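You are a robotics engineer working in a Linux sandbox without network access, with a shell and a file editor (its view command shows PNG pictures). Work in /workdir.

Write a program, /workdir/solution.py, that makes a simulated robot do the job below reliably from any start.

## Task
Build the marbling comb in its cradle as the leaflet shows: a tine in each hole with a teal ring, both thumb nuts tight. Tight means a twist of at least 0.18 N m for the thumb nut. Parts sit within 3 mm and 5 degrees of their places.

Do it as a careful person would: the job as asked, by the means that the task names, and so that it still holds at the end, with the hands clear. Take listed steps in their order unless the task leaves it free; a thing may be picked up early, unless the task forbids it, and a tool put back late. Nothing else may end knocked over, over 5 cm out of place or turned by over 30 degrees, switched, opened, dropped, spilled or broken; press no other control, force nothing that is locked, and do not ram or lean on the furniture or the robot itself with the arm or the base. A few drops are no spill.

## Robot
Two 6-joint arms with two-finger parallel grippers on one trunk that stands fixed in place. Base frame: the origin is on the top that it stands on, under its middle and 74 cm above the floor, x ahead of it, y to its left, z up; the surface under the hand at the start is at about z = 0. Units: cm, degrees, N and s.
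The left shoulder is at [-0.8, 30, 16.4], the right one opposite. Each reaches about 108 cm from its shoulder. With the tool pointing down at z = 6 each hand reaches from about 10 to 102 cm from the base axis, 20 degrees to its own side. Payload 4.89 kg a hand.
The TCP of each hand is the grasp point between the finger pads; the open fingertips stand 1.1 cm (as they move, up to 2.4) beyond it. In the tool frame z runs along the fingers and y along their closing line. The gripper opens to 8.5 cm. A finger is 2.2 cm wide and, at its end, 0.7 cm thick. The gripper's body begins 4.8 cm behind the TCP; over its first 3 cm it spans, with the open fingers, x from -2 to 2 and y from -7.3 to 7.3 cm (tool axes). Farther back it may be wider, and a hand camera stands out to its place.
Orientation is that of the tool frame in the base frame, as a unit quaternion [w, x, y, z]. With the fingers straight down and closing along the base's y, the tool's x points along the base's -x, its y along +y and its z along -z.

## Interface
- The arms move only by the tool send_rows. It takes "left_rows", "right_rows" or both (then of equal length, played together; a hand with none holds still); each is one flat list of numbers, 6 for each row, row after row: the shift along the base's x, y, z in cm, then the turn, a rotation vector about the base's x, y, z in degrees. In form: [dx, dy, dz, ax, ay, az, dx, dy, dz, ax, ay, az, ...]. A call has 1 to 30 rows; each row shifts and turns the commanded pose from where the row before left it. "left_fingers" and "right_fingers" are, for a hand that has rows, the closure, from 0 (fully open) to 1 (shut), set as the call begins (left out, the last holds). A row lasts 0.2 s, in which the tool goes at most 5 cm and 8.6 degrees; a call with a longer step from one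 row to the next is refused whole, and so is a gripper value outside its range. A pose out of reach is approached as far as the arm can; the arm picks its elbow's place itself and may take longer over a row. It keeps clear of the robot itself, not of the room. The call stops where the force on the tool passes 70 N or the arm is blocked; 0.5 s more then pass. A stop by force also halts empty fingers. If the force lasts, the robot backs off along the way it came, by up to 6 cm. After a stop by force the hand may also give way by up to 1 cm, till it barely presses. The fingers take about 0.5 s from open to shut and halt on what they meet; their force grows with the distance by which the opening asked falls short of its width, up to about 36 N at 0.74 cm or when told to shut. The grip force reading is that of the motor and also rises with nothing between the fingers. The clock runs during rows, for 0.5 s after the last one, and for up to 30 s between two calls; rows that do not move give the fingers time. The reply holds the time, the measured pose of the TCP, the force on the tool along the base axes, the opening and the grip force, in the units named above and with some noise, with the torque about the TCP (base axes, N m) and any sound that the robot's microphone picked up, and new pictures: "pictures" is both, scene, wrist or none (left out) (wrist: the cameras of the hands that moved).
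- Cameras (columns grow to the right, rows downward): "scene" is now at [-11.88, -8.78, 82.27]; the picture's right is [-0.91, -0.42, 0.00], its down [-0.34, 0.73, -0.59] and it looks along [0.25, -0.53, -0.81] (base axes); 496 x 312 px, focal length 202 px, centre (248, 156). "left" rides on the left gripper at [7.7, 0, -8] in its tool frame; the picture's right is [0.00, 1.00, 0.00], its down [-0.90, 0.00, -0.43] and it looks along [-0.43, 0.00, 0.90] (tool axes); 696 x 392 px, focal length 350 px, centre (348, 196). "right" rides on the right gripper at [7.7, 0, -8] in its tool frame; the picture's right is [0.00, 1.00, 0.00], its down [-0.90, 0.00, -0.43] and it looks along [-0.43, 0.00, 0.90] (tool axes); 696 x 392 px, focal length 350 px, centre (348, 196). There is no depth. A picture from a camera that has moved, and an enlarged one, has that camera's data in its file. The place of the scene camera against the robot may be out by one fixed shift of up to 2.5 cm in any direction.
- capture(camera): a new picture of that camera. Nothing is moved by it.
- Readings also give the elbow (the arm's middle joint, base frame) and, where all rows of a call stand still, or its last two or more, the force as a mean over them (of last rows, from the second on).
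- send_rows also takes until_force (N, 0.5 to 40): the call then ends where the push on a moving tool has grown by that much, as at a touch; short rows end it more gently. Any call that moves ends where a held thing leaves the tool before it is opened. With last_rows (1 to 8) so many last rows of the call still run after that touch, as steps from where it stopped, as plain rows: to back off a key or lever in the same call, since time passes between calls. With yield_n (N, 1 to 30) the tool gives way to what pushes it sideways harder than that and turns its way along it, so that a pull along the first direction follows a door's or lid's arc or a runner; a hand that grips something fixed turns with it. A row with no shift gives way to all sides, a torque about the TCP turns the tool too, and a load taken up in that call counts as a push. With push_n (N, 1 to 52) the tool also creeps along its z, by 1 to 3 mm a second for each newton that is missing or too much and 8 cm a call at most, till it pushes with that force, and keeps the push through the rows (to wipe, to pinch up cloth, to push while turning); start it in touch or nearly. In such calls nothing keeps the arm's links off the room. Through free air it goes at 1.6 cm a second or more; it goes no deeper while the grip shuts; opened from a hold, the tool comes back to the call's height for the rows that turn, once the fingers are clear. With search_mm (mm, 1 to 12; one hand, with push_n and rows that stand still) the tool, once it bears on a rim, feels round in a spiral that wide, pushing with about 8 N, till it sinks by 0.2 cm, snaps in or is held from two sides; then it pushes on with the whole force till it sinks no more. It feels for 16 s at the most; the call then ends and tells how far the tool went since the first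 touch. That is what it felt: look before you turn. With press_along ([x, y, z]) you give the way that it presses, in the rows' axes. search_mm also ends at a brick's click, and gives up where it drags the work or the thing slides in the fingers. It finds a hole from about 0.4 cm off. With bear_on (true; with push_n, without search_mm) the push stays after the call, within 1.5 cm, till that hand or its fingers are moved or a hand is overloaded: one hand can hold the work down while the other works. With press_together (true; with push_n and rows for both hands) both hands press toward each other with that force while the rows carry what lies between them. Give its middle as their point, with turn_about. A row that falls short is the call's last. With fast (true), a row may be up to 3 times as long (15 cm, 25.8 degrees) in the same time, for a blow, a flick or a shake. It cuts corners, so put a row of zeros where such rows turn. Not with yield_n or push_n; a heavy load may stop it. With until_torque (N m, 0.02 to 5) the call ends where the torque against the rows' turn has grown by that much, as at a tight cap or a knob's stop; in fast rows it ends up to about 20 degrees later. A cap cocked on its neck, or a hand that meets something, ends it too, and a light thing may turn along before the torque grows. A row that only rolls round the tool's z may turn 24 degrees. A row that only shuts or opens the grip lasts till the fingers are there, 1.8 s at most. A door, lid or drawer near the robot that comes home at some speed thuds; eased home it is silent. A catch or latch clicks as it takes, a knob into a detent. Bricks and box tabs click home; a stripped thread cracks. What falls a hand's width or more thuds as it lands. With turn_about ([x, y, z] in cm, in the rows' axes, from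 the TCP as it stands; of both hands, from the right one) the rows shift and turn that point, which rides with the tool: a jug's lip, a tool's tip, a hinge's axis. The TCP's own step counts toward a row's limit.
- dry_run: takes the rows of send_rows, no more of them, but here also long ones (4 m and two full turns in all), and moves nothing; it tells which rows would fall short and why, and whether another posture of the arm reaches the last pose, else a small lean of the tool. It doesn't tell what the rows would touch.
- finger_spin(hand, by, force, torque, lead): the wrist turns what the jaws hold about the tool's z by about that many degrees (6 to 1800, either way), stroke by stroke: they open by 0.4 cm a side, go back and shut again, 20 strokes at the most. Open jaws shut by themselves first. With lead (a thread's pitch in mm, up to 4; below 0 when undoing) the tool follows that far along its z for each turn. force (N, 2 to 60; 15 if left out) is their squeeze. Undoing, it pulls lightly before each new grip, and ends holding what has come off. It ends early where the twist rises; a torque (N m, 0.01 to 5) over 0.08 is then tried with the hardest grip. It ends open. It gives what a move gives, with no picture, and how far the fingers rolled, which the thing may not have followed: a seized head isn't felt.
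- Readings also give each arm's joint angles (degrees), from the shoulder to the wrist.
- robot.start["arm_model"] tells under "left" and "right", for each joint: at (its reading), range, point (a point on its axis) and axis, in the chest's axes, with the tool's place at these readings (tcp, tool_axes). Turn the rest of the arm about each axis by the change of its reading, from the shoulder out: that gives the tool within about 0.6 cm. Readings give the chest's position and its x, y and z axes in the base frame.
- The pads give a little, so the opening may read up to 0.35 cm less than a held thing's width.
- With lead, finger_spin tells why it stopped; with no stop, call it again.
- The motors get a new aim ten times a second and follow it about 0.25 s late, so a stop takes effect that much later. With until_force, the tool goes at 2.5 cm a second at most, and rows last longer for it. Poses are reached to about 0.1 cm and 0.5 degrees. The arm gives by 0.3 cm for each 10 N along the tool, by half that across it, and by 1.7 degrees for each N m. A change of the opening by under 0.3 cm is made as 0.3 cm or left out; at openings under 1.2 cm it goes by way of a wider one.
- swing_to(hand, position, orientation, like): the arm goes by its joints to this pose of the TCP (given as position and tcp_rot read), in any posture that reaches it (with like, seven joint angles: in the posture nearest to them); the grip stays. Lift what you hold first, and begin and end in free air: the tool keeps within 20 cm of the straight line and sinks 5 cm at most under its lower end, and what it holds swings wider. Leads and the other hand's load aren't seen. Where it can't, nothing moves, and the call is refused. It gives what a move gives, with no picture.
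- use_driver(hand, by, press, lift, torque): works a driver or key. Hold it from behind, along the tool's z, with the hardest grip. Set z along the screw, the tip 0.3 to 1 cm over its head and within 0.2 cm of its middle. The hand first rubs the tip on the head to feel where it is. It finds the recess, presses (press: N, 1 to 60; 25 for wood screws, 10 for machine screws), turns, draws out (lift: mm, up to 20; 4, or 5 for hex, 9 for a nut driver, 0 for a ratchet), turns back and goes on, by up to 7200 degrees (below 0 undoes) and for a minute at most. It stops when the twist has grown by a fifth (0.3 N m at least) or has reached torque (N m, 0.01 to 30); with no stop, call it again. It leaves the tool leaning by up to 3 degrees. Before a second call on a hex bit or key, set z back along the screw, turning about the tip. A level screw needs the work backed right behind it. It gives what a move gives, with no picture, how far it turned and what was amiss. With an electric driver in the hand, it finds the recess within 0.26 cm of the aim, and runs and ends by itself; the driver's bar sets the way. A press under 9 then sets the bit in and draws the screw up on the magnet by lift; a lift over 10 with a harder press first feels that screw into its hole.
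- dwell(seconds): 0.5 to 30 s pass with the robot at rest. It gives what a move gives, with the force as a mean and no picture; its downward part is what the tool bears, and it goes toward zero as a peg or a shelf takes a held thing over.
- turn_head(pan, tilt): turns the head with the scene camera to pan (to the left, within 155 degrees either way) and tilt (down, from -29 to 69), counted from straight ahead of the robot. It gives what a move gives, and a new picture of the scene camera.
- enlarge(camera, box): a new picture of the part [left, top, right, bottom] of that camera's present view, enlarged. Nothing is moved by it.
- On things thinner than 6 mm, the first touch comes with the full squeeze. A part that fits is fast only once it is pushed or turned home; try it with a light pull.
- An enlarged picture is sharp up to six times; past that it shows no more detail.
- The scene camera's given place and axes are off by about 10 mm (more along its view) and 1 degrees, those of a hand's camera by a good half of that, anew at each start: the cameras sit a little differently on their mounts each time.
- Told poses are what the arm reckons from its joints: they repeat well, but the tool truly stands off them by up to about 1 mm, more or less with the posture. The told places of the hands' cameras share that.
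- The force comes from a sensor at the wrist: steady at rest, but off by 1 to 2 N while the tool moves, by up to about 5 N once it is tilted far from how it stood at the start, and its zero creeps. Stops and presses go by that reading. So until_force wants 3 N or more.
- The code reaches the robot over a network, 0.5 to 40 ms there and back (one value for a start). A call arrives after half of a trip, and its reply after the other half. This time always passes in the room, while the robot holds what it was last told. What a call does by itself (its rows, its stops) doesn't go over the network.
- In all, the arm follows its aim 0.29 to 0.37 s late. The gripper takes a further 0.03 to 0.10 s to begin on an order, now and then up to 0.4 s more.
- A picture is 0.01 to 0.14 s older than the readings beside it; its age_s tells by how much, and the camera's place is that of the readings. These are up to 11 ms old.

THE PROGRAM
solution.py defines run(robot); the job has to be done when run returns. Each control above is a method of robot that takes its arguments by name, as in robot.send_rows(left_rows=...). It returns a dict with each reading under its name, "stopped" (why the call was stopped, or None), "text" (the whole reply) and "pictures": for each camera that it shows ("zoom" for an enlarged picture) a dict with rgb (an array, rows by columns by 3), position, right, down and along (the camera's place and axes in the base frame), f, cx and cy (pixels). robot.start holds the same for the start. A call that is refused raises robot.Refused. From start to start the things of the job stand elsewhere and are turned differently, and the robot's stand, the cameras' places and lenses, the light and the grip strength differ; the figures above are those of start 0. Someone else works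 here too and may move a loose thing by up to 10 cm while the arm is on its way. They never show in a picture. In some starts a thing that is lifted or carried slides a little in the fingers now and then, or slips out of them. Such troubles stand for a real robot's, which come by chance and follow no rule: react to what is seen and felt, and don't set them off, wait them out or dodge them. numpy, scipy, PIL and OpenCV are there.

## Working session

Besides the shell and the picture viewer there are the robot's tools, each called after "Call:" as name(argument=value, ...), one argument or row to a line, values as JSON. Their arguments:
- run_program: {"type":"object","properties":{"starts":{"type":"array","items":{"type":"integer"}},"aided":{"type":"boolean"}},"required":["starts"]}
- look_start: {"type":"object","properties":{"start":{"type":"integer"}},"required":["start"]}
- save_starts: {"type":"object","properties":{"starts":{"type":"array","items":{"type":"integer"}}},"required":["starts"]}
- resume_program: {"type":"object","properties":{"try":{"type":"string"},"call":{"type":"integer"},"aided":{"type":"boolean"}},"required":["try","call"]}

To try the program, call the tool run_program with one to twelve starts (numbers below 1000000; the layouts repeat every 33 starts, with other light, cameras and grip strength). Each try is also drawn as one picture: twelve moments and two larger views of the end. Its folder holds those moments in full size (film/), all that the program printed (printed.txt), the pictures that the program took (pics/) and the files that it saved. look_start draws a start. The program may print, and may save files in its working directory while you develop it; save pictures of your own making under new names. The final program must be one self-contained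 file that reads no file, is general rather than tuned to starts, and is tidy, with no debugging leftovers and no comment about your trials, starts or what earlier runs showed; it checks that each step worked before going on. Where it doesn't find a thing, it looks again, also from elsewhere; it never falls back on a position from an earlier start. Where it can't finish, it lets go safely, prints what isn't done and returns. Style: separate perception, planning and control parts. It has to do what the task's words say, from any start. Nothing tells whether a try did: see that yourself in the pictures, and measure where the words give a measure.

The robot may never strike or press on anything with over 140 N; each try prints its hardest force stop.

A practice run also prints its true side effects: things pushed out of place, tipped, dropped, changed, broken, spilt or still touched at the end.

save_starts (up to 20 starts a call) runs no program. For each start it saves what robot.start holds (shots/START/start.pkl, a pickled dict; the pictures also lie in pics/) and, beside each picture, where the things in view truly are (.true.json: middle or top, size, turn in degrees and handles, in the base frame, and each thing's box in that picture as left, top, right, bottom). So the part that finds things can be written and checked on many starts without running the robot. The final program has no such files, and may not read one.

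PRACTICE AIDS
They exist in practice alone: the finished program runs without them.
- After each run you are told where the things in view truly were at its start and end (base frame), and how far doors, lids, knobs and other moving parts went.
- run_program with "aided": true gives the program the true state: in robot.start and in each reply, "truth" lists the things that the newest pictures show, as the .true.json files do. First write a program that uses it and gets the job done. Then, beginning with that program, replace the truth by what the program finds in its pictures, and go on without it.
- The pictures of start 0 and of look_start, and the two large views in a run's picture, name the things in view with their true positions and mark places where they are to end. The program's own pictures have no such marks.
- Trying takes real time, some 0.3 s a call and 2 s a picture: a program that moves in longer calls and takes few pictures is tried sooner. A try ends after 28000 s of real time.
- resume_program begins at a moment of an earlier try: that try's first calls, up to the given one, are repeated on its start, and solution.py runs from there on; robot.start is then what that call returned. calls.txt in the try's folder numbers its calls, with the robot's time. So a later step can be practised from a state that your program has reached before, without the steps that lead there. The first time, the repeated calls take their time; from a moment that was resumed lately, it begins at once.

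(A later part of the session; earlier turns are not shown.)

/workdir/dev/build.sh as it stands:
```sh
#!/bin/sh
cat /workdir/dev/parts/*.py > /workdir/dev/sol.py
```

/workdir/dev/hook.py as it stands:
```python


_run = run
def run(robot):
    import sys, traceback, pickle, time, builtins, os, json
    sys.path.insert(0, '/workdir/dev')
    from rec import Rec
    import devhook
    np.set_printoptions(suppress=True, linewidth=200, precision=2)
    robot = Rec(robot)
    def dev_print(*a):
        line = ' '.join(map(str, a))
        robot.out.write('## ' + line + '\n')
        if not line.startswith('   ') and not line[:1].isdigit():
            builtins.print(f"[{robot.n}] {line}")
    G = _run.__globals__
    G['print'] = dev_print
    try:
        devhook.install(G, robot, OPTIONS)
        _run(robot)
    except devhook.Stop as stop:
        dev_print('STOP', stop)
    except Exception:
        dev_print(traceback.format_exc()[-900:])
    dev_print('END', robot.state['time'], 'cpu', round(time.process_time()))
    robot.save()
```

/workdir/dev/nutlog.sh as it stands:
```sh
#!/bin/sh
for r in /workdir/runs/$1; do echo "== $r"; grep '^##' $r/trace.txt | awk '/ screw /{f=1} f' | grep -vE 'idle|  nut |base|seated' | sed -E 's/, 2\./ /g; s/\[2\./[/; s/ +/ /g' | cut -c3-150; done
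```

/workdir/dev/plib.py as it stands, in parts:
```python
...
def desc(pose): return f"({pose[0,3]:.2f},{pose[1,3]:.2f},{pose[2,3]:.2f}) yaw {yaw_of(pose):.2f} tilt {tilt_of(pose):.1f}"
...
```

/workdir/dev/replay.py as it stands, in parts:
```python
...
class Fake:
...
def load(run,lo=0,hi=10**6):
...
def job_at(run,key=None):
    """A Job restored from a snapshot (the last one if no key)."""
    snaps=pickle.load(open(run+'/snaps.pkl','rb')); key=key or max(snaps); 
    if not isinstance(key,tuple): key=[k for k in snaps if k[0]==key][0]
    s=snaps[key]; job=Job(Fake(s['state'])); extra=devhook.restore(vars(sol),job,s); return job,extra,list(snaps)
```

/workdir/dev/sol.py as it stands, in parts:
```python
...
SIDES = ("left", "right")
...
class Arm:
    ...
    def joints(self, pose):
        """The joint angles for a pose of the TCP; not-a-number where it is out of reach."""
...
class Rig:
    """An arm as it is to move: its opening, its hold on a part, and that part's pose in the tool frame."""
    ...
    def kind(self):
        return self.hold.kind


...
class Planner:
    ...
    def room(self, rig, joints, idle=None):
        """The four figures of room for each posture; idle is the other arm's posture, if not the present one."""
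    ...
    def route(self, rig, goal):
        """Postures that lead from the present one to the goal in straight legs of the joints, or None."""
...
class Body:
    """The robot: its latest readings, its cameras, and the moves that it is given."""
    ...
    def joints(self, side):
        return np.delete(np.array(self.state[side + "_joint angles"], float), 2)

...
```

Call:
run_program(
  starts=[548,537,543,520,521,522,523,524,525,526,527,528],
)

```text
start 548: the program ran to its end; ended at 908 s after 606 calls; force stops 0; side effects: none; picture: runs/067_start548/film.png
truly, at the start (base frame, cm): comb spine middle [32.4, -43.6, 2.4], turned -102.0 degrees; comb handle bar middle [22.3, -67.4, 1.8], turned 179.0 degrees; thumb nut middle [34.9, -23.5, 0.7], turned -92.0 degrees; thumb nut middle [37.9, -63.6, 0.7], turned -23.0 degrees; comb leaflet middle [50.0, -35.6, 13.3], turned -90.0 degrees; tine holder middle [23.5, -15.0, 1.4], turned -57.0 degrees; tine holder middle [16.2, -78.9, 1.4], turned -112.0 degrees; walnut bow tie middle [17.5, 9.5, 0.7], turned 4.0 degrees
truly, at the end (base frame, cm): comb spine middle [20.5, -41.0, 7.2], turned -90.0 degrees; comb handle bar middle [20.5, -41.0, 9.0], turned -90.0 degrees; thumb nut middle [23.5, -41.9, 1.7], turned -83.0 degrees; thumb nut middle [20.5, -30.6, 9.7], turned 7.0 degrees; frame leaflet middle [51.9, 45.0, 13.3], turned -90.0 degrees; short frame bar middle [23.0, 27.1, 0.9], turned 3.0 degrees
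[103] Trying again, as the part slipped from the right hand.
[132] Trying again, as the part slipped from the right hand.
[265] Trying again, as the spine is not where it was.
[588] Trying again, as the part slipped from the left hand.
[604] A step failed, as no hand can carry the thumb nut.
[604] A step failed, as no hand can carry the thumb nut.
[604] A step failed, as no hand can carry the thumb nut.
[604] A step failed, as no hand can carry the thumb nut.
[606] Not done: start the nuts, tighten the nuts.
[606] END 908.5 cpu 184

start 537: the program ran to its end; ended at 1563 s after 960 calls; force stops 0; side effects: none; picture: runs/067_start537/film.png
truly, at the start (base frame, cm): comb spine middle [14.1, -22.6, 2.4], turned 30.0 degrees; comb tine middle [12.3, -73.2, 3.3], turned -72.0 degrees; comb tine middle [13.5, -77.0, 3.3], turned -72.0 degrees; comb tine middle [15.0, -80.8, 3.3], turned -72.0 degrees; comb handle bar middle [27.0, -59.1, 1.8], turned -148.0 degrees; thumb nut middle [30.4, -36.4, 0.7], turned -126.0 degrees; thumb nut middle [22.0, -74.8, 0.7], turned 68.0 degrees; tine holder middle [13.6, -77.0, 1.4], turned -70.0 degrees
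truly, at the end (base frame, cm): comb spine middle [20.5, -41.0, 7.2], turned 90.0 degrees; comb handle bar middle [20.5, -40.9, 9.0], turned -90.0 degrees; thumb nut middle [20.4, -51.4, 9.1], turned -126.0 degrees; thumb nut middle [20.5, -30.6, 9.1], turned -49.0 degrees; frame leaflet middle [51.9, 45.0, 13.3], turned -90.0 degrees
[960] The comb is built and both nuts are tight.
[960] END 1563.4 cpu 82

start 543: the program ran to its end; ended at 33 s after 14 calls; force stops 0; side effects: none; picture: runs/067_start543/film.png
truly, at the start (base frame, cm): comb spine middle [30.7, -31.5, 2.4], turned 90.0 degrees; comb tine middle [22.7, -5.1, 3.3], turned -110.0 degrees; comb tine middle [21.2, -8.8, 3.3], turned -110.0 degrees; comb tine middle [19.7, -12.5, 3.3], turned -110.0 degrees; comb tine middle [28.0, -64.8, 3.3], turned -85.0 degrees; comb tine middle [28.4, -68.8, 3.3], turned -85.0 degrees; comb tine middle [28.9, -72.8, 3.3], turned -85.0 degrees; comb handle bar middle [22.5, -55.3, 1.8], turned -170.0 degrees; thumb nut middle [30.0, -15.3, 0.7], turned -131.0 degrees; thumb nut middle [35.7, -63.7, 0.7], turned -166.0 degrees; comb leaflet middle [54.9, -29.3, 13.3], turned -81.0 degrees; tine holder middle [21.1, -8.8, 1.4], turned -112.0 degrees; walnut bow tie middle [34.0, 14.5, 0.7], turned 8.0 degrees; tine holder middle [28.5, -68.8, 1.4], turned -83.0 degrees; walnut bow tie middle [28.5, 14.5, 0.7], turned 3.0 degrees
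truly, at the end (base frame, cm): comb spine middle [30.7, -31.5, 2.4], turned 90.0 degrees; comb tine middle [22.7, -5.1, 3.3], turned -110.0 degrees; comb tine middle [21.2, -8.8, 3.3], turned -110.0 degrees; comb tine middle [19.7, -12.5, 3.3], turned -110.0 degrees; comb tine middle [28.0, -64.8, 3.3], turned -85.0 degrees; comb tine middle [28.4, -68.8, 3.3], turned -85.0 degrees; comb tine middle [28.9, -72.8, 3.3], turned -85.0 degrees; comb handle bar middle [22.5, -55.3, 1.8], turned -170.0 degrees; thumb nut middle [30.0, -15.3, 0.7], turned -131.0 degrees; thumb nut middle [35.7, -63.7, 0.7], turned -166.0 degrees; tine holder middle [28.5, -68.8, 1.4], turned -83.0 degrees; tine holder middle [21.1, -8.8, 1.4], turned -112.0 degrees
[8] A step failed, as the left arm finds no way to its rest.
[10] A step failed, as the left arm finds no way to its rest.
[12] A step failed, as the left arm finds no way to its rest.
[14] A step failed, as the left arm finds no way to its rest.
[14] Not done: find the parts, fetch the far parts, seat the spine, set the tines, lay the handle bar, start the nuts, tighten the nuts.
[14] END 13.5 cpu 38

start 520: the program ran to its end; ended at 1756 s after 1104 calls; force stops 0; side effects: none; picture: runs/067_start520/film.png
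truly, at the start (base frame, cm): comb spine middle [23.9, -16.0, 2.4], turned -7.0 degrees; comb handle bar middle [20.5, -61.6, 1.8], turned 19.0 degrees; thumb nut middle [37.3, -27.9, 0.7], turned -131.0 degrees; thumb nut middle [36.4, -48.8, 0.7], turned 112.0 degrees; comb leaflet middle [53.4, -28.8, 13.3], turned -94.0 degrees; tine holder middle [18.0, -76.6, 1.4], turned -56.0 degrees; tine holder middle [16.3, -1.4, 1.4], turned -129.0 degrees; short frame bar middle [23.0, 19.1, 0.9], turned -3.0 degrees
truly, at the end (base frame, cm): comb spine middle [20.5, -41.0, 7.2], turned 90.0 degrees; comb handle bar middle [20.6, -40.9, 9.0], turned 90.0 degrees; thumb nut middle [20.6, -30.6, 9.1], turned -115.0 degrees; thumb nut middle [20.5, -51.4, 9.1], turned 5.0 degrees; frame leaflet middle [51.9, 45.0, 13.3], turned -90.0 degrees; short frame bar middle [23.0, 27.1, 0.9], turned 3.0 degrees; short frame bar middle [23.0, 19.1, 0.9], turned -3.0 degrees
[47] Trying again, as the handle bar is not where it was.
[605] Trying again, as the fingers missed the thumb nut.
[1104] The comb is built and both nuts are tight.
[1104] END 1756.0 cpu 127

start 521: the program ran to its end; ended at 1559 s after 945 calls; force stops 0; side effects: none; picture: runs/067_start521/film.png
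truly, at the start (base frame, cm): comb spine middle [27.0, -25.9, 2.4], turned -89.0 degrees; comb handle bar middle [45.8, -74.5, 1.8], turned 72.0 degrees; thumb nut middle [34.1, -34.4, 0.7], turned 119.0 degrees; thumb nut middle [30.9, -67.9, 0.7], turned 140.0 degrees; comb leaflet middle [50.0, -31.1, 13.3], turned -82.0 degrees
truly, at the end (base frame, cm): comb spine middle [20.5, -41.0, 7.2], turned -90.0 degrees; comb handle bar middle [20.6, -41.0, 9.0], turned 90.0 degrees; thumb nut middle [20.5, -51.4, 9.1], turned 122.0 degrees; thumb nut middle [20.5, -30.6, 9.1], turned -69.0 degrees; frame leaflet middle [51.9, 45.0, 13.3], turned -90.0 degrees; short frame bar middle [23.0, 27.1, 0.9], turned 3.0 degrees
[945] The comb is built and both nuts are tight.
[945] END 1559.0 cpu 96

start 522: the program ran to its end; ended at 1525 s after 980 calls; force stops 0; side effects: none; picture: runs/067_start522/film.png
truly, at the start (base frame, cm): comb spine middle [32.5, -39.0, 2.4], turned 88.0 degrees; comb tine middle [30.3, -74.6, 3.3], turned -66.0 degrees; comb tine middle [32.0, -78.3, 3.3], turned -66.0 degrees; comb tine middle [33.8, -81.9, 3.3], turned -66.0 degrees; comb handle bar middle [29.5, -63.2, 1.8], turned -7.0 degrees; thumb nut middle [38.1, -7.3, 0.7], turned 101.0 degrees; thumb nut middle [39.8, -40.0, 0.7], turned -64.0 degrees; tine holder middle [32.1, -78.3, 1.4], turned -64.0 degrees; walnut bow tie middle [34.0, 9.5, 0.7], turned 8.0 degrees; walnut bow tie middle [28.5, 9.5, 0.7], turned 3.0 degrees; tine holder middle [17.7, -7.2, 1.4], turned -130.0 degrees; short frame bar middle [23.0, 19.1, 0.9], turned -3.0 degrees
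truly, at the end (base frame, cm): comb spine middle [20.5, -41.0, 7.2], turned 90.0 degrees; comb handle bar middle [20.5, -40.9, 9.0], turned -90.0 degrees; thumb nut middle [20.4, -30.6, 9.1], turned 104.0 degrees; thumb nut middle [20.5, -51.4, 9.1], turned 147.0 degrees; frame leaflet middle [51.9, 45.0, 13.3], turned -90.0 degrees; short frame bar middle [23.0, 27.1, 0.9], turned 3.0 degrees; short frame bar middle [23.0, 19.1, 0.9], turned -3.0 degrees
[105] Trying again, as the part slipped from the right hand.
[196] Trying again, as the part slipped from the left hand.
[980] The comb is built and both nuts are tight.
[980] END 1525.4 cpu 102

start 523: the program ran to its end; ended at 2507 s after 1533 calls; force stops 0; side effects: none; picture: runs/067_start523/film.png
truly, at the start (base frame, cm): comb spine middle [31.3, -38.9, 2.4], turned -90.0 degrees; comb tine middle [19.5, -71.4, 3.3], turned -74.0 degrees; comb tine middle [20.6, -75.2, 3.3], turned -74.0 degrees; comb tine middle [21.9, -79.0, 3.3], turned -74.0 degrees; comb handle bar middle [47.8, -68.6, 1.8], turned -58.0 degrees; thumb nut middle [10.3, -22.9, 0.7], turned 129.0 degrees; thumb nut middle [29.9, -57.3, 0.7], turned 35.0 degrees; tine holder middle [20.7, -75.2, 1.4], turned -72.0 degrees; comb leaflet middle [47.0, -30.0, 13.3], turned -93.0 degrees; walnut bow tie middle [34.0, 9.5, 0.7], turned 8.0 degrees; walnut bow tie middle [28.5, 9.5, 0.7], turned 3.0 degrees; tine holder middle [25.7, -9.1, 1.4], turned -100.0 degrees
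truly, at the end (base frame, cm): comb spine middle [20.5, -41.0, 7.2], turned -90.0 degrees; comb handle bar middle [20.5, -41.0, 9.0], turned -90.0 degrees; thumb nut middle [20.5, -51.4, 9.1], turned 156.0 degrees; thumb nut middle [20.5, -30.6, 9.1], turned 48.0 degrees; frame leaflet middle [51.9, 45.0, 13.3], turned -90.0 degrees; walnut bow tie middle [34.0, 9.5, 0.7], turned 8.0 degrees; walnut bow tie middle [28.5, 9.5, 0.7], turned 3.0 degrees
[59] A step failed, as no hand can carry the handle bar.
[1052] A step failed, as a nut does not hold.
[1288] A step failed, as a nut does not hold.
[1533] The comb is built and both nuts are tight.
[1533] END 2506.8 cpu 263

start 524: the program ran to its end; ended at 2041 s after 1268 calls; force stops 0; side effects: none; picture: runs/067_start524/film.png
truly, at the start (base frame, cm): comb spine middle [14.5, -20.5, 2.4], turned -176.0 degrees; comb tine middle [15.6, -59.6, 3.3], turned -81.0 degrees; comb tine middle [16.3, -63.6, 3.3], turned -81.0 degrees; comb tine middle [17.2, -67.5, 3.3], turned -81.0 degrees; comb handle bar middle [33.1, -67.5, 1.8], turned 82.0 degrees; thumb nut middle [35.2, -33.2, 0.7], turned -167.0 degrees; thumb nut middle [32.1, -40.6, 0.7], turned 33.0 degrees; tine holder middle [16.4, -63.6, 1.4], turned -79.0 degrees; tine holder middle [16.7, -2.7, 1.4], turned -68.0 degrees; short frame bar middle [23.0, 19.1, 0.9], turned -3.0 degrees
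truly, at the end (base frame, cm): comb spine middle [20.5, -41.0, 7.2], turned -90.0 degrees; comb handle bar middle [20.5, -40.9, 9.0], turned 90.0 degrees; thumb nut middle [20.5, -30.6, 9.1], turned 120.0 degrees; thumb nut middle [20.4, -51.4, 9.1], turned -67.0 degrees; frame leaflet middle [51.9, 45.0, 13.3], turned -90.0 degrees; short frame bar middle [23.0, 27.1, 0.9], turned 3.0 degrees; short frame bar middle [23.0, 19.1, 0.9], turned -3.0 degrees
[75] Trying again, as the part slipped from the right hand.
[298] Trying again, as the part slipped from the left hand.
[437] Trying again, as the handle bar is not where it was.
[504] Trying again, as the part slipped from the left hand.
[1014] A step failed, as a nut does not hold.
[1268] The comb is built and both nuts are tight.
[1268] END 2041.0 cpu 132

start 525: the program ran to its end; ended at 1654 s after 1039 calls; force stops 0; side effects: none; picture: runs/067_start525/film.png
truly, at the start (base frame, cm): comb spine middle [28.7, -21.6, 2.4], turned -22.0 degrees; comb tine middle [24.1, -3.2, 3.3], turned -56.0 degrees; comb tine middle [30.6, -72.4, 3.3], turned -112.0 degrees; comb tine middle [29.1, -76.2, 3.3], turned -112.0 degrees; comb tine middle [27.8, -80.0, 3.3], turned -112.0 degrees; comb handle bar middle [29.8, -56.3, 1.8], turned -117.0 degrees; thumb nut middle [40.2, -7.2, 0.7], turned -149.0 degrees; thumb nut middle [8.2, -65.5, 0.7], turned -54.0 degrees; tine holder middle [26.2, -6.6, 1.4], turned -58.0 degrees; tine holder middle [29.2, -76.2, 1.4], turned -110.0 degrees; walnut bow tie middle [34.0, 9.5, 0.7], turned 8.0 degrees
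truly, at the end (base frame, cm): comb spine middle [20.5, -41.1, 7.2], turned -90.0 degrees; comb handle bar middle [20.6, -41.1, 9.0], turned -90.0 degrees; thumb nut middle [20.5, -30.7, 9.1], turned 76.0 degrees; thumb nut middle [20.5, -51.5, 9.1], turned 55.0 degrees; frame leaflet middle [51.9, 45.0, 13.3], turned -90.0 degrees; walnut bow tie middle [34.0, 9.5, 0.7], turned 8.0 degrees
[77] Trying again, as the part slipped from the right hand.
[497] Trying again, as the part slipped from the left hand.
[524] Trying again, as the fingers missed the thumb nut.
[1039] The comb is built and both nuts are tight.
[1039] END 1653.5 cpu 117

start 526: the program ran to its end; ended at 1550 s after 970 calls; force stops 0; side effects: none; picture: runs/067_start526/film.png
truly, at the start (base frame, cm): comb spine middle [32.5, -33.6, 2.4], turned -104.0 degrees; comb tine middle [14.9, -68.2, 3.3], turned -123.0 degrees; comb tine middle [12.7, -71.6, 3.3], turned -123.0 degrees; comb tine middle [10.7, -75.1, 3.3], turned -123.0 degrees; comb handle bar middle [30.1, -86.6, 1.8], turned -104.0 degrees; thumb nut middle [26.0, -56.1, 0.7], turned 82.0 degrees; tine holder middle [12.8, -71.6, 1.4], turned -121.0 degrees
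truly, at the end (base frame, cm): comb spine middle [20.5, -46.0, 7.2], turned -90.0 degrees; comb handle bar middle [20.5, -46.0, 9.0], turned -91.0 degrees; thumb nut middle [20.5, -35.6, 9.1], turned -23.0 degrees; thumb nut middle [20.4, -56.4, 9.1], turned 105.0 degrees; frame leaflet middle [51.9, 40.0, 13.3], turned -90.0 degrees; short frame bar middle [23.0, 22.1, 0.9], turned 3.0 degrees; short frame bar middle [23.0, 14.1, 0.9], turned -3.0 degrees
[970] The comb is built and both nuts are tight.
[970] END 1549.7 cpu 100

start 527: the program ran to its end; ended at 1654 s after 1065 calls; force stops 0; side effects: none; picture: runs/067_start527/film.png
truly, at the start (base frame, cm): comb spine middle [25.7, -18.6, 2.4], turned 26.0 degrees; comb tine middle [16.1, -61.5, 3.3], turned -63.0 degrees; comb tine middle [17.9, -65.1, 3.3], turned -63.0 degrees; comb tine middle [19.9, -68.6, 3.3], turned -63.0 degrees; comb handle bar middle [36.9, -74.8, 1.8], turned -108.0 degrees; thumb nut middle [29.1, -37.3, 0.7], turned -31.0 degrees; thumb nut middle [36.9, -48.7, 0.7], turned 93.0 degrees; comb leaflet middle [53.2, -34.7, 13.3], turned -88.0 degrees; tine holder middle [18.0, -65.1, 1.4], turned -61.0 degrees; tine holder middle [20.9, -3.0, 1.4], turned -59.0 degrees
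truly, at the end (base frame, cm): comb spine middle [20.5, -41.0, 7.2], turned 90.0 degrees; comb tine middle [19.6, -33.4, 4.3], turned 94.0 degrees; comb tine middle [19.6, -39.5, 4.3], turned -26.0 degrees; comb tine middle [19.6, -45.4, 4.3], turned -50.0 degrees; comb handle bar middle [20.6, -40.9, 9.0], turned 90.0 degrees; thumb nut middle [20.5, -30.6, 9.1], turned -27.0 degrees; thumb nut middle [20.5, -51.4, 9.1], turned 10.0 degrees; frame leaflet middle [51.9, 45.0, 13.3], turned -90.0 degrees; short frame bar middle [23.0, 27.1, 0.9], turned 3.0 degrees; walnut bow tie middle [34.0, 9.5, 0.7], turned 8.0 degrees; short frame bar middle [23.0, 19.1, 0.9], turned -3.0 degrees; walnut bow tie middle [28.5, 9.5, 0.7], turned 3.0 degrees
[52] Trying again, as the part slipped from the right hand.
[411] Trying again, as the part slipped from the left hand.
[465] Trying again, as the fingers met something on their way to the handle bar.
[490] Trying again, as the part slipped from the left hand.
[1065] The comb is built and both nuts are tight.
[1065] END 1653.5 cpu 134

start 528: the program ran to its end; ended at 1637 s after 1067 calls; force stops 0; side effects: none; picture: runs/067_start528/film.png
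truly, at the start (base frame, cm): comb spine middle [26.2, -26.3, 2.4], turned 168.0 degrees; comb tine middle [33.4, -75.9, 3.3], turned -83.0 degrees; comb tine middle [33.9, -79.9, 3.3], turned -83.0 degrees; comb tine middle [34.6, -83.9, 3.3], turned -83.0 degrees; comb handle bar middle [21.6, -65.6, 1.8], turned -2.0 degrees; thumb nut middle [14.5, -72.8, 0.7], turned -162.0 degrees; tine holder middle [34.0, -79.9, 1.4], turned -81.0 degrees; tine holder middle [20.1, -9.6, 1.4], turned -127.0 degrees; comb leaflet middle [55.9, -42.9, 13.3], turned -84.0 degrees; short frame bar middle [23.0, 14.1, 0.9], turned -3.0 degrees
truly, at the end (base frame, cm): comb spine middle [20.5, -46.0, 7.2], turned -90.0 degrees; comb handle bar middle [20.5, -46.0, 9.0], turned 90.0 degrees; thumb nut middle [20.4, -56.4, 9.1], turned -20.0 degrees; thumb nut middle [20.5, -35.6, 9.1], turned 34.0 degrees; frame leaflet middle [51.9, 40.0, 13.3], turned -90.0 degrees; short frame bar middle [23.0, 14.1, 0.9], turned -3.0 degrees
[72] Trying again, as the thumb nut is not where it was.
[475] Trying again, as the part slipped from the left hand.
[1067] The comb is built and both nuts are tight.
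[1067] END 1637.1 cpu 122
```

```bash
cd /workdir/dev; cut -c1-330 ../runs/067_start543/trace.txt; cat parts/20_robot.py
```

```text
1 0.0 capture
2 0.0 capture
3 0.0 dry_run
4 7.4 send_rows l n15 d[-52.17 -12.53 2.12 -2.53 -9.82 -30.34]  p[-5.67 -21.8 33.97] F[0.1 0.1 0.4] T[-0.01 0.02 0.01] o8.51 g0.1 
5 7.4 capture
6 7.4 dry_run
7 13.5 send_rows r n14 d[11.37 19.48 2.51 -6.78 5.82 89.8]  p[32.02 -72.86 38.63] F[0.0 -1.1 0.3] T[0.12 -0.01 -0.02] o8.51 g0.1 
8 13.5 capture
##    no way True [  0. -15. 100.  85.  90.   0.]
##    no way True [120. -15. 100.  85.  90.   0.]
## A step failed, as the left arm finds no way to its rest.
9 13.5 capture
10 13.5 capture
##    no way True [  0. -15. 100.  85.  90.   0.]
##    no way True [120. -15. 100.  85.  90.   0.]
## A step failed, as the left arm finds no way to its rest.
11 13.5 capture
12 13.5 capture
##    no way True [  0. -15. 100.  85.  90.   0.]
##    no way True [120. -15. 100.  85.  90.   0.]
## A step failed, as the left arm finds no way to its rest.
13 13.5 capture
14 13.5 capture
##    no way True [  0. -15. 100.  85.  90.   0.]
##    no way True [120. -15. 100.  85.  90.   0.]
## A step failed, as the left arm finds no way to its rest.
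##    no way True [  0. -15. 100.  85.  90.   0.]
##    no way True [120. -15. 100.  85.  90.   0.]
##    no way True [  0. -15. 100.  85.  90.   0.]
##    no way True [120. -15. 100.  85.  90.   0.]
## Not done: find the parts, fetch the far parts, seat the spine, set the tines, lay the handle bar, start the nuts, tighten the nuts.
## END 13.5 cpu 38
# =============================================================================
# Robot model
# =============================================================================

SIDES = ("left", "right")
OTHER = {"left": "right", "right": "left"}
FULL_OPENING = 8.5
CAMERA = frame(np.array([[0, -0.902, -0.431], [1, 0, 0], [0, -0.431, 0.902]]), [7.7, 0, -8])
HEAD_COLUMN = Capsules.of([((0, 0, 0), (0, 0, 4.7), 4.5), ((-7, 0, 9), (4, 0, 9), 1.5),
                           ((0, 0, 10), (-14, 0, 70), 1.0), ((-4, 0, 10), (-14.5, 0, 70), 1.5),
                           ((-13, 0, 76), (-13, 0, 84), 10.0)])
KEEP_OUT = 1.0  # the robot's own control holds its links this far apart, or up to 1.2 more


def finger_reach(opening):
    """How far the fingertips stand beyond the TCP."""
    return float(np.interp(opening, [0, 1.3, 2.5, 4.25, 6.5, 8.5], [2.42, 2.45, 2.39, 2.24, 1.8, 1.12]))


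def finger_boxes(opening):
    """The fingers and the links behind them, in the tool frame."""
    tip, side = finger_reach(opening), opening / 2
    return [box for s in (-1, 1) for box in (
        Box.standing(2.2, 0.75, tip - 4.0, tip, y=s * (side + 0.375)),
        Box.standing(2.2, 1.6, tip - 6.0, tip - 1.8, y=s * (side + 0.8)),
        Box.standing(3.9, 5.6, -9.0, tip - 5.0, y=s * (side / 2 + 3.2)))]


def hand_shape(opening):
    """The hand at its true size, in the tool frame: the four fingertip rods first."""
    tip, side = finger_reach(opening), opening / 2
    span = 4.6 + 0.12 * opening
    rods = [((x, s * (side + 0.37), tip - 0.37), (x, s * (side + 0.37), tip - 2.4), 0.42)
            for s in (-1, 1) for x in (-0.73, 0.73)]
    for s in (-1, 1):
        rods += [((0, s * (side + 0.7), tip - 2.8), (0, s * (side + 1.4), tip - 5.2), 1.2),
                 ((0, s * (side + 1.4), tip - 5.8), (0, s * span, -6.5), 1.9)]
    rods += [((0, -span, -7.5), (0, span, -7.5), 2.0), ((0, 0, -9.6), (0, 0, -14), 5.4),
             ((7.9, -1, -10), (7.9, 1, -10), 2.6)]
    return Capsules.of(rods)


def hand_keep_out(opening):
    """The hand as the robot's own control keeps it clear of the robot."""
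    span, side, tip = 4.1 + 0.24 * opening, opening / 2, finger_reach(opening) - 1.6
    return Capsules.of([((0, 0, -14), (0, 0, -9.9), 4.3), ((0, -span, -6.2), (0, span, -6.2), 1.2),
                        ((0, side + 1, -4), (0, side, tip), 0.7), ((0, -side - 1, -4), (0, -side, tip), 0.7),
                        ((7.9, 0, -10.5), (7.9, 0, -10.5), 1.2)])


class Arm:
    """Kinematics and shape of one arm, elbow up and wrist over the hand.

    The left arm mirrors the right one, so both are reckoned as a right arm.
    """

    SHOULDER = np.array([6.0, -42.0, 16.4])
    UPPER, FORE, OFFSET, LINK, HAND = 42.5, 39.2, 13.4, 10.0, 24.2
    LOWEST = np.array([-170.0, -95, 2, -66, -170, -175])
    HIGHEST = np.array([170.0, 112, 164, 273, 170, 175])
    # Links: foot, column, shoulder, its bulge, upper arm, elbow, forearm and three at the wrist.
    SOLID = np.array([9.5, 6.3, 7.3, 7.8, 5.0, 6.9, 3.8, 5.4, 3.9, 4.3])  # radii at which they bump into things
    VISIBLE = np.array([7.6, 6.0, 6.0, 5.0, 5.0, 6.0, 4.0, 4.2, 4.2, 4.2])
    ROOT, MOVING, WRIST, SHOULDERS, OUTER = slice(0, 5), slice(2, None), slice(7, None), slice(2, 4), slice(4, None)

    def __init__(self, side):
        self.mirror = np.array([1.0, 1.0 if side == "right" else -1.0, 1.0])
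        self.foot = self.SHOULDER * self.mirror * [1, 1, 0]

    @staticmethod
    def _axes(heading, pitch):
        """Directions aside from the arm's plane, and forward and down in it."""
        ahead, aside = vec(np.cos(heading), np.sin(heading), 0), vec(-np.sin(heading), np.cos(heading), 0)
        cos, sin = np.cos(pitch)[..., None], np.sin(pitch)[..., None]
        return aside, cos * ahead - sin * UP, -sin * ahead - cos * UP

    def _chain(self, joints):
        q = np.radians(np.moveaxis(np.asarray(joints, float), -1, 0))
        elbow = self.SHOULDER - self.UPPER * self._axes(q[0], q[1])[2]
        wrist = elbow - self.FORE * self._axes(q[0], q[1] + q[2])[2]
        aside, forward, down = self._axes(q[0], q[1] + q[2] - q[3])
        cos5, sin5, cos6, sin6 = (f(a)[..., None] for a in q[4:] for f in (np.cos, np.sin))
        z = sin5 * down + cos5 * aside
        x = sin6 * (sin5 * aside - cos5 * down) - cos6 * forward
        return elbow, wrist, aside, forward, x, z

    def pose(self, joints):
        _, wrist, aside, forward, x, z = self._chain(joints)
        place = wrist + self.OFFSET * aside + self.LINK * forward + self.HAND * z
        x, z = x * self.mirror, z * self.mirror
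        return frame(np.stack([x, np.cross(z, x), z], -1), place * self.mirror)

    def joints(self, pose):
        """The joint angles for a pose of the TCP; not-a-number where it is out of reach."""
        x, z = pose[..., :3, 0] * self.mirror, pose[..., :3, 2] * self.mirror
        reach = origin(pose) * self.mirror - self.HAND * z - self.SHOULDER
        with np.errstate(invalid="ignore", divide="ignore"):
            heading = np.arctan2(reach[..., 1], reach[..., 0]) - np.arcsin(self.OFFSET / norm(reach[..., :2]))
            heading = (heading + np.pi) % (2 * np.pi) - np.pi
            aside, ahead, _ = self._axes(heading, np.zeros_like(heading))
            pitch = np.arctan2(-dot(z, ahead), -z[..., 2])
            _, forward, down = self._axes(heading, pitch)
            q5 = np.arccos(np.clip(dot(z, aside), -1, 1))
            q6 = np.arctan2(dot(x, aside) * np.sin(q5) - dot(x, down) * np.cos(q5), -dot(x, forward))
            wrist = reach - self.LINK * forward
            out, up = dot(wrist, ahead), wrist[..., 2]
            q3 = np.arccos((out ** 2 + up ** 2 - self.UPPER ** 2 - self.FORE ** 2) / (2 * self.UPPER * self.FORE))
            q2 = np.arctan2(out, up) - np.arctan2(self.FORE * np.sin(q3), self.UPPER + self.FORE * np.cos(q3))
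        return np.degrees(np.stack([heading, q2, q3, q2 + q3 - pitch, q5, q6], -1))

    def links(self, joints, radii=SOLID):
        elbow, wrist, aside, forward, _, z = self._chain(joints)
        shoulder, turning = self.SHOULDER, wrist + self.OFFSET * aside
        hand, root, along = turning + self.LINK * forward, shoulder + 13.8 * aside, unit(elbow - shoulder)
        ends = [(shoulder - 16.4 * UP, shoulder - 12.6 * UP), (shoulder - 16 * UP, shoulder + 1.5 * UP),
                (shoulder + 3.8 * aside, shoulder + 15.8 * aside), (root - along, root + 3 * along),
                (root, elbow + 13.8 * aside),
                (elbow + 2.7 * aside, elbow + 16 * aside), (elbow + 0.7 * aside, wrist + 0.7 * aside),
                (wrist - 1.3 * aside, wrist + 12.7 * aside), (turning - forward, hand + forward),
                (hand - 1.8 * z, hand + 8.2 * z)]
        return Capsules.of([(a * self.mirror, b * self.mirror, r) for (a, b), r in zip(ends, radii)])

    def slack(self, joints):
        """About how many cm the arm stands from its joint stops and singular postures."""
        _, wrist, _, forward, _, _ = self._chain(joints)
        out = dot(wrist + self.LINK * forward - self.SHOULDER, self._axes(np.radians(joints[..., 0]), np.zeros(()))[1])
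        stops = np.minimum(joints - self.LOWEST, self.HIGHEST - joints).min(-1)
        return np.min([(stops - 1.5) / 1.5, (joints[..., 2] - 14) / 5, (60 - np.abs(joints[..., 4] - 90)) / 4,
                       (out - 7) / 2], 0)


ARMS = {side: Arm(side) for side in SIDES}


def tool_axes(yaw, lean):
    """Fingers down, the camera facing along yaw; then leant so that the fingers point that way."""
    return turn(z=yaw) @ turn(y=180 - np.asarray(lean, float))
```

```bash
cd /workdir/dev; sh nutlog.sh 067_start523 | cut -c1-120; sh nutlog.sh 067_start524 | cut -c1-120; grep -B22 -A6 'no hand can' ../runs/067_start523/trace.txt | cut -c1-260
```

```text
== /workdir/runs/067_start523
 949 screw left 180.0 2.0
 1164 screw left 45.0 7.9
 steps [0.04 0.05 0.06 0.04 0.1 0.08] [41 41 41 41 41 41 41]
 wound [0.05 0.08 0.11 0.14 0.17] [41 41 41 41 41 41]
 1574 screw left 180.0 2.0
 steps [0.06 0.02 0.03 0.03 0.03 0.04] [41 41 41 41 41 41 41]
 steps [0.04 0.02 0.04 0.06 0.07 0.05] [41 41 41 41 41 41 41]
 steps [0.06 0.07 0.09 0.09 0.09 0.1 ] [41 41 41 41 41 41 41]
 steps [0.1 0.1 0.12 0.1 0.12 0.14] [41 41 41 41 41 41 41]
 steps [0.16 0.19 0.19 0.15 0.16 0.52] [41 41 41 41 41 41 49]
 wound [0.39] [52 55]
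 holds not [ 0. 0.08 -0.14 -0.17 -0.14 -0.12 -0.12 -0.13 -0.11 -0.12 -0.08] [52 44 41 41 41 41 41 41 41 41 41]
 steps [0.17 0.17 0.17 0.2 0.2 0.51] [41 41 41 41 41 41 49]
 wound [0.4] [52 55]
 1711 screw left 45.0 7.9
 wound [0.45 0.38 0.3 ] [41 49 55 6]
 holds [ 0. -0.4] [44 49]
 wound [0.5 0.42 0.32] [41 49 55 6]
 A step failed, as a nut does not hold.
 1760 screw left 180.0 2.0
 1835 screw left 45.0 7.9
 1862 screw left 180.0 2.0
 steps [0.01 0.02 0. 0.03 0.04 0.04] [41 41 41 41 41 41 41]
 steps [0.03 0.04 0.07 0.11 0.14 0.16] [41 41 41 41 41 41 41]
 wound [0.21] [41 41]
 1956 screw left 45.0 7.9
 steps [0.07 0.05 0.04 0.06 0.09 0.09] [41 41 41 41 41 41 41]
 steps [0.05 0.06 0.06 0.07 0.07 0.12] [41 41 41 41 41 41 41]
 steps [0.1 0.1 0.12 0.16 0.15 0.16] [41 41 41 41 41 41 41]
 steps [0.19 0.15 0.19 0.18 0.21 0.19] [41 41 41 41 41 41 41]
 wound [0.3 0.2 0.24 0.3 0.3 0.55] [44 44 44 44 44 44 52]
 holds not [ 0. 0.11 -0.1 -0.16 -0.15 -0.16 -0.14 -0.21 -0.14 -0.14 -0.1 ] [52 44 41 41 41 41 41 41 41 41 41]
 wound [0.21 0.22 0.24 0.27 0.33 0.55] [41 41 41 41 41 44 49]
 2076 screw left 180.0 2.0
 wound [0.31 0.43 0.37] [49 41 49 55]
 holds [ 0. -0.32 -0.39] [52 52 55]
 wound [0.32 0.43 0.34] [49 41 49 55]
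 A step failed, as a nut does not hold.
 2130 screw left 45.0 7.9
 2202 screw left 180.0 2.0
 2230 screw left 45.0 7.9
 steps [ 0.05 0.04 0.03 0.03 0.03 -0.01] [41 41 41 41 41 41 41]
 steps [0.04 0.07 0.07 0.09 0.11 0.09] [41 41 41 41 41 41 41]
 wound [0.14 0.16 0.21] [44 44 44 44]
 2341 screw left 180.0 2.0
 steps [0.05 0.04 0.04 0.1 0.1 0.11] [49 41 41 41 41 41 41]
 steps [0.16 0.15 0.19 0.23 0.23 0.3 ] [41 41 41 41 41 41 44]
 wound [0.42 0.36] [44 44 44]
 holds [ 0. -0.26 -0.28] [55 55 55]
 steps [0.14 0.4 0.31 0.23 0.13 0.06] [52 41 44 52 55 6 55]
 steps [-0.07 0.08 0.36 0.22 0.15 0.05] [55 52 41 49 52 6 6]
 2436 screw left 45.0 7.9
 wound [ 0.1 -0.11 0.36 0.37 0.41] [6 55 44 44 44 49]
 holds [ 0. -0.01 0.1 -0.15 -0.22] [55 52 44 41 44]
 steps [0.26 0.18 0.09 0.11 0.34 0.37] [55 6 55 52 41 44 49]
 wound [0.34] [52 55]
 The comb is built and both nuts are tight.
 END 2506.8 cpu 263
== /workdir/runs/067_start524
 813 screw left 180.0 2.0
 1027 screw left 45.0 7.9
 steps [ 0. 0.03 0.01 0.03 0.07 -0.02] [6 6 6 6 6 6 6]
 steps [0.06 0.02 0.05 0.08 0.11 0.12] [6 6 6 6 6 6 6]
 wound [0.14 0.19] [6 6 6]
 1446 screw left 180.0 2.0
 steps [0.04 0.04 0.05 0.08 0.05 0.06] [39 39 39 39 39 39 39]
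 steps [0.08 0.05 0.03 0.06 0.07 0.08] [39 39 39 39 39 39 39]
 steps [0.06 0.09 0.1 0.06 0.08 0.11] [39 39 39 39 39 39 39]
 steps [0.12 0.11 0.1 0.14 0.13 0.14] [39 39 39 39 39 39 39]
 steps [0.16 0.17 0.21 0.22 0.19 0.57] [39 39 39 39 39 39 44]
 wound [0.48] [47 55]
 holds not [ 0. -0.12 -0.13 -0.13 -0.17 -0.15 -0.13 -0.14 -0.11 -0.16 -0.17] [47 39 39 39 39 39 39 39 39 39 39]
 steps [0.2 0.2 0.21 0.19 0.21 0.57] [39 39 39 39 39 39 44]
 wound [0.44] [47 55]
 1586 screw left 45.0 7.9
 wound [0.52 0.4 0.25] [39 47 55 6]
 holds [ 0. -0.48] [44 44]
 wound [0.52 0.47 0.27] [39 47 55 6]
 A step failed, as a nut does not hold.
 1636 screw left 180.0 2.0
 1711 screw left 45.0 7.9
 1737 screw left 180.0 2.0
 steps [0.06 0.05 0.03 0.03 0.02 0.04] [39 39 39 39 39 39 39]
 steps [0.05 0.03 0.07 0.09 0.14 0.19] [39 39 39 39 39 39 39]
 wound [0.25] [39 39]
 1833 screw left 45.0 7.9
 steps [ 0.05 0.04 0.03 0.05 0.03 -0.01] [39 39 39 39 39 39 39]
 steps [0.09 0.05 0.03 0.06 0.06 0.03] [39 39 39 39 39 39 39]
 steps [0.06 0.03 0.07 0.02 0.06 0.08] [39 39 39 39 39 39 39]
 steps [0.09 0.08 0.13 0.13 0.12 0.07] [39 39 39 39 39 39 39]
 steps [0.19 0.23 0.28 0.24 0.24 0.44] [39 39 39 39 39 39 47]
 wound [0.44] [52 55]
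 holds [ 0. 0.11 -0.12 -0.18 -0.2 ] [52 44 39 39 39]
 steps [0.24 0.11 0.03 0.18 0.27 0.48] [6 6 55 47 39 39 52]
 wound [0.4] [52 55]
 1964 screw left 180.0 2.0
 wound [0.23 0.25 0.43 0.42] [39 39 39 39 44]
 holds [ 0. -0.08 -0.04 0.09 -0.19 -0.34] [6 55 52 47 39 39]
 wound [ 0.15 0.04 -0.01 0.45 0.43 0.42] [6 6 52 44 44 44 47]
 The comb is built and both nuts are tight.
 END 2041.0 cpu 132
52 92.5 dry_run
##    no way True [-47.   2. 121. 124.  90.  10.]
##    put not confirmed True every row is in reach
53 92.5 dry_run
##    no way True [-45.  -4. 132. 140.  92.  12.]
##    put not confirmed True every row is in reach
54 92.5 dry_run
##    no way True [-47.   2. 121. 124.  90.  10.]
##    put not confirmed True every row is in reach
55 92.5 dry_run
##    no way True [-47.   2. 121. 124.  90.  10.]
##    put not confirmed True every row is in reach
56 92.5 dry_run
##    no way True [-45.  -4. 132. 140.  92.  12.]
##    put not confirmed True every row is in reach
57 92.5 dry_run
##    no way True [-45.  -4. 132. 140.  92.  12.]
##    put not confirmed True every row is in reach
58 92.5 dry_run
##    no way True [-47.   2. 121. 124.  90.  10.]
59 92.5 dry_run
##    no way True [-45.  -4. 132. 140.  92.  12.]
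## A step failed, as no hand can carry the handle bar.
60 92.5 dry_run
61 92.5 dry_run
62 268.1 send_rows r n30 d[82.99 -33.29 -7.18 -8.97 -9.2 1.56]  p[58.43 -49.06 29.57] F[0.6 -0.5 0.2] T[0.12 0.09 -0.01] o4.23 g0.1 
63 270.5 send_rows r n9 d[-9.85 -20.7 -16.57 -4.82 2.21 -0.11]  p[48.54 -69.73 12.99] F[0.4 -0.3 0.2] T[0.12 0.09 -0.04] o4.23 g0.1 
## 270 carry handle bar right 0 7.5 [ 47.8 -68.5   0. ] [ 42. -68.   0.]
64 270.5 capture
```

```bash
cd /workdir/dev; cat > t70.py <<'EOF'
from replay import *
run='/workdir/runs/067_start543'
job,extra,keys=job_at(run)
first,log=pickle.load(open(run+'/states.pkl','rb'))
W,P=job.world,job.planner
for t in W.things: print(t.kind.name,desc(t.pose),t.base and t.base.kind.name)
B0=Body(Fake(first))
for s in SIDES:
    rig=Rig(s,8.5); j=job.body.joints(s); print(s,j,B0.joints(s),P.rest[s]); print(P.room(rig,j[None]),P.room(rig,P.rest[s][None]),P.room(rig,B0.joints(s)[None]))
    print(P.room(rig,np.linspace(j,B0.joints(s),14)).round(1).T)
    print(P.room(rig,np.linspace(j,P.rest[s],14)).round(1).T)
    P.passed[s]=B0.joints(s)[None]; print(P.route(rig,P.rest[s]))
EOF
python3 t70.py
```

```text
cradle (20.57,-36.00,0.00) yaw 89.81 tilt 0.0 None
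spine (30.79,-31.30,0.00) yaw 90.04 tilt 0.0 None
tine holder (28.42,-68.54,0.00) yaw 97.07 tilt 0.0 None
tine holder (21.09,-8.75,0.00) yaw 67.72 tilt 0.0 None
handle bar (22.47,-55.27,0.00) yaw 9.83 tilt 0.0 None
thumb nut (30.16,-15.19,0.00) yaw 0.00 tilt 0.0 None
thumb nut (35.74,-63.69,0.00) yaw 0.00 tilt 0.0 None
left [92.  17.7 72.3 94.9 99.4 61.4] [39.8 20.3 70.1 90.4 89.9 40. ] [  0. -15. 100.  85.  90.   0.]
[[ 2.41   5.2    6.    18.584]] [[15.     5.2    6.     6.498]] [[11.22   5.2    6.    19.246]]
[[  2.4  -0.8  -4.3  -6.6  -8.5 -10.1  -9.5  -5.5  -1.    3.6   7.3  10.9  11.3  11.2]
 [  5.2   5.2   5.2   5.2   5.2   5.2   5.2   5.2   5.2   5.2   5.2   5.2   5.2   5.2]
 [  6.    6.    6.    6.    6.    6.    6.    6.    6.    6.    6.    6.    6.    6. ]
 [ 18.6  24.9  25.2  25.1  24.9  24.7  24.5  24.4  24.2  24.1  24.   23.8  23.7  19.2]]
[[ 2.4 -1.7 -3.3 -4.  -1.3  4.2 10.4 13.9 14.1 14.3 14.5 14.6 14.8 15. ]
 [ 5.2  5.2  5.2  5.2  5.2  5.2  5.2  5.2  5.2  5.2  5.2  5.2  5.2  5.2]
 [ 6.   6.   6.   6.   6.   6.   6.   6.   6.   6.   6.   6.   6.   6. ]
 [18.6 26.3 26.8 27.3 27.7 28.1 28.4 28.6 22.8 14.8  7.2  7.   6.7  6.5]]
None
right [ -67.5  -18.3  101.5   90.3   92.7 -157.6] [-88.6   2.1  85.8  87.9  90.  -88.5] [120. -15. 100.  85.  90.   0.]
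[[ 2.994  5.2    6.    30.362]] [[-9.228  5.2    6.     6.498]] [[14.36   5.2    6.    15.506]]
[[ 3.   4.4  5.6  6.8  8.   9.2 10.3 11.4 12.5 13.6 14.6 14.8 14.6 14.4]
 [ 5.2  5.2  5.2  5.2  5.2  5.2  5.2  5.2  5.2  5.2  5.2  5.2  5.2  5.2]
 [ 6.   6.   6.   6.   6.   6.   6.   6.   6.   6.   6.   6.   6.   6. ]
 [30.4 30.3 30.2 30.1 30.  29.9 29.7 29.5 29.3 28.  24.9 21.8 18.7 15.5]]
[[ 3.  -0.4 -2.  -1.9 -5.1 -5.  -1.4  0.9 -1.1 -6.9 -7.  -6.1 -8.4 -9.2]
 [ 5.2  5.2  5.2  5.2  5.2  5.2  5.2  5.2  5.2  5.2  5.2  5.2  5.2  5.2]
 [ 6.   6.   6.   6.   6.   6.   6.   6.   6.   6.   6.   6.   6.   6. ]
 [30.4 30.1 29.9 29.6 29.5 29.3 29.2 29.1 29.  28.9 24.8 10.   6.6  6.5]]
None
```

```bash
cd /workdir/dev; wc -l parts/*; cat t70.py; cat mk.sh; cat final.py
```

```text
   204 parts/10_geometry.py
   139 parts/20_robot.py
   342 parts/30_parts.py
   310 parts/40_perception.py
   114 parts/45_stock.py
    47 parts/46_checks.py
    88 parts/47_locate.py
   480 parts/50_planning.py
   228 parts/60_control.py
   684 parts/70_job.py
  2636 total
from replay import *
run='/workdir/runs/067_start543'
job,extra,keys=job_at(run)
first,log=pickle.load(open(run+'/states.pkl','rb'))
W,P=job.world,job.planner
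for t in W.things: print(t.kind.name,desc(t.pose),t.base and t.base.kind.name)
B0=Body(Fake(first))
for s in SIDES:
    rig=Rig(s,8.5); j=job.body.joints(s); print(s,j,B0.joints(s),P.rest[s]); print(P.room(rig,j[None]),P.room(rig,P.rest[s][None]),P.room(rig,B0.joints(s)[None]))
    print(P.room(rig,np.linspace(j,B0.joints(s),14)).round(1).T)
    print(P.room(rig,np.linspace(j,P.rest[s],14)).round(1).T)
    P.passed[s]=B0.joints(s)[None]; print(P.route(rig,P.rest[s]))
#!/bin/sh
cd /workdir/dev; sh build.sh; (cat sol.py; echo; echo "OPTIONS = dict($1)"; cat hook.py) > ../solution.py; python3 -m py_compile ../solution.py
import re,subprocess,ast
subprocess.run(['sh','/workdir/dev/build.sh'])
out=[]
for line in open('/workdir/dev/sol.py').read().split('\n'):
    s=line.strip()
    if s.startswith('print("   ') or re.match(r'print\(f"\{(self\.)?body\.state\[.time.\]',s): continue
    out.append(line)
text='\n'.join(out).rstrip('\n')+'\n'
text=re.sub(r'\n+(def |class |@dataclass|@cache|# ====.*\n# \w.*\n# ====)',lambda m:'\n\n\n'+m.group(1),text)
text=re.sub(r'(@dataclass(\(eq=False\))?|@cache)\n\n\n',r'\1\n',text)
ast.parse(text)
open('/workdir/solution.py','w').write(text)
print(len(text.split('\n')),'lines; longest',max(map(len,text.split('\n'))))
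print([l.strip() for l in text.split('\n') if 'print(' in l])
```

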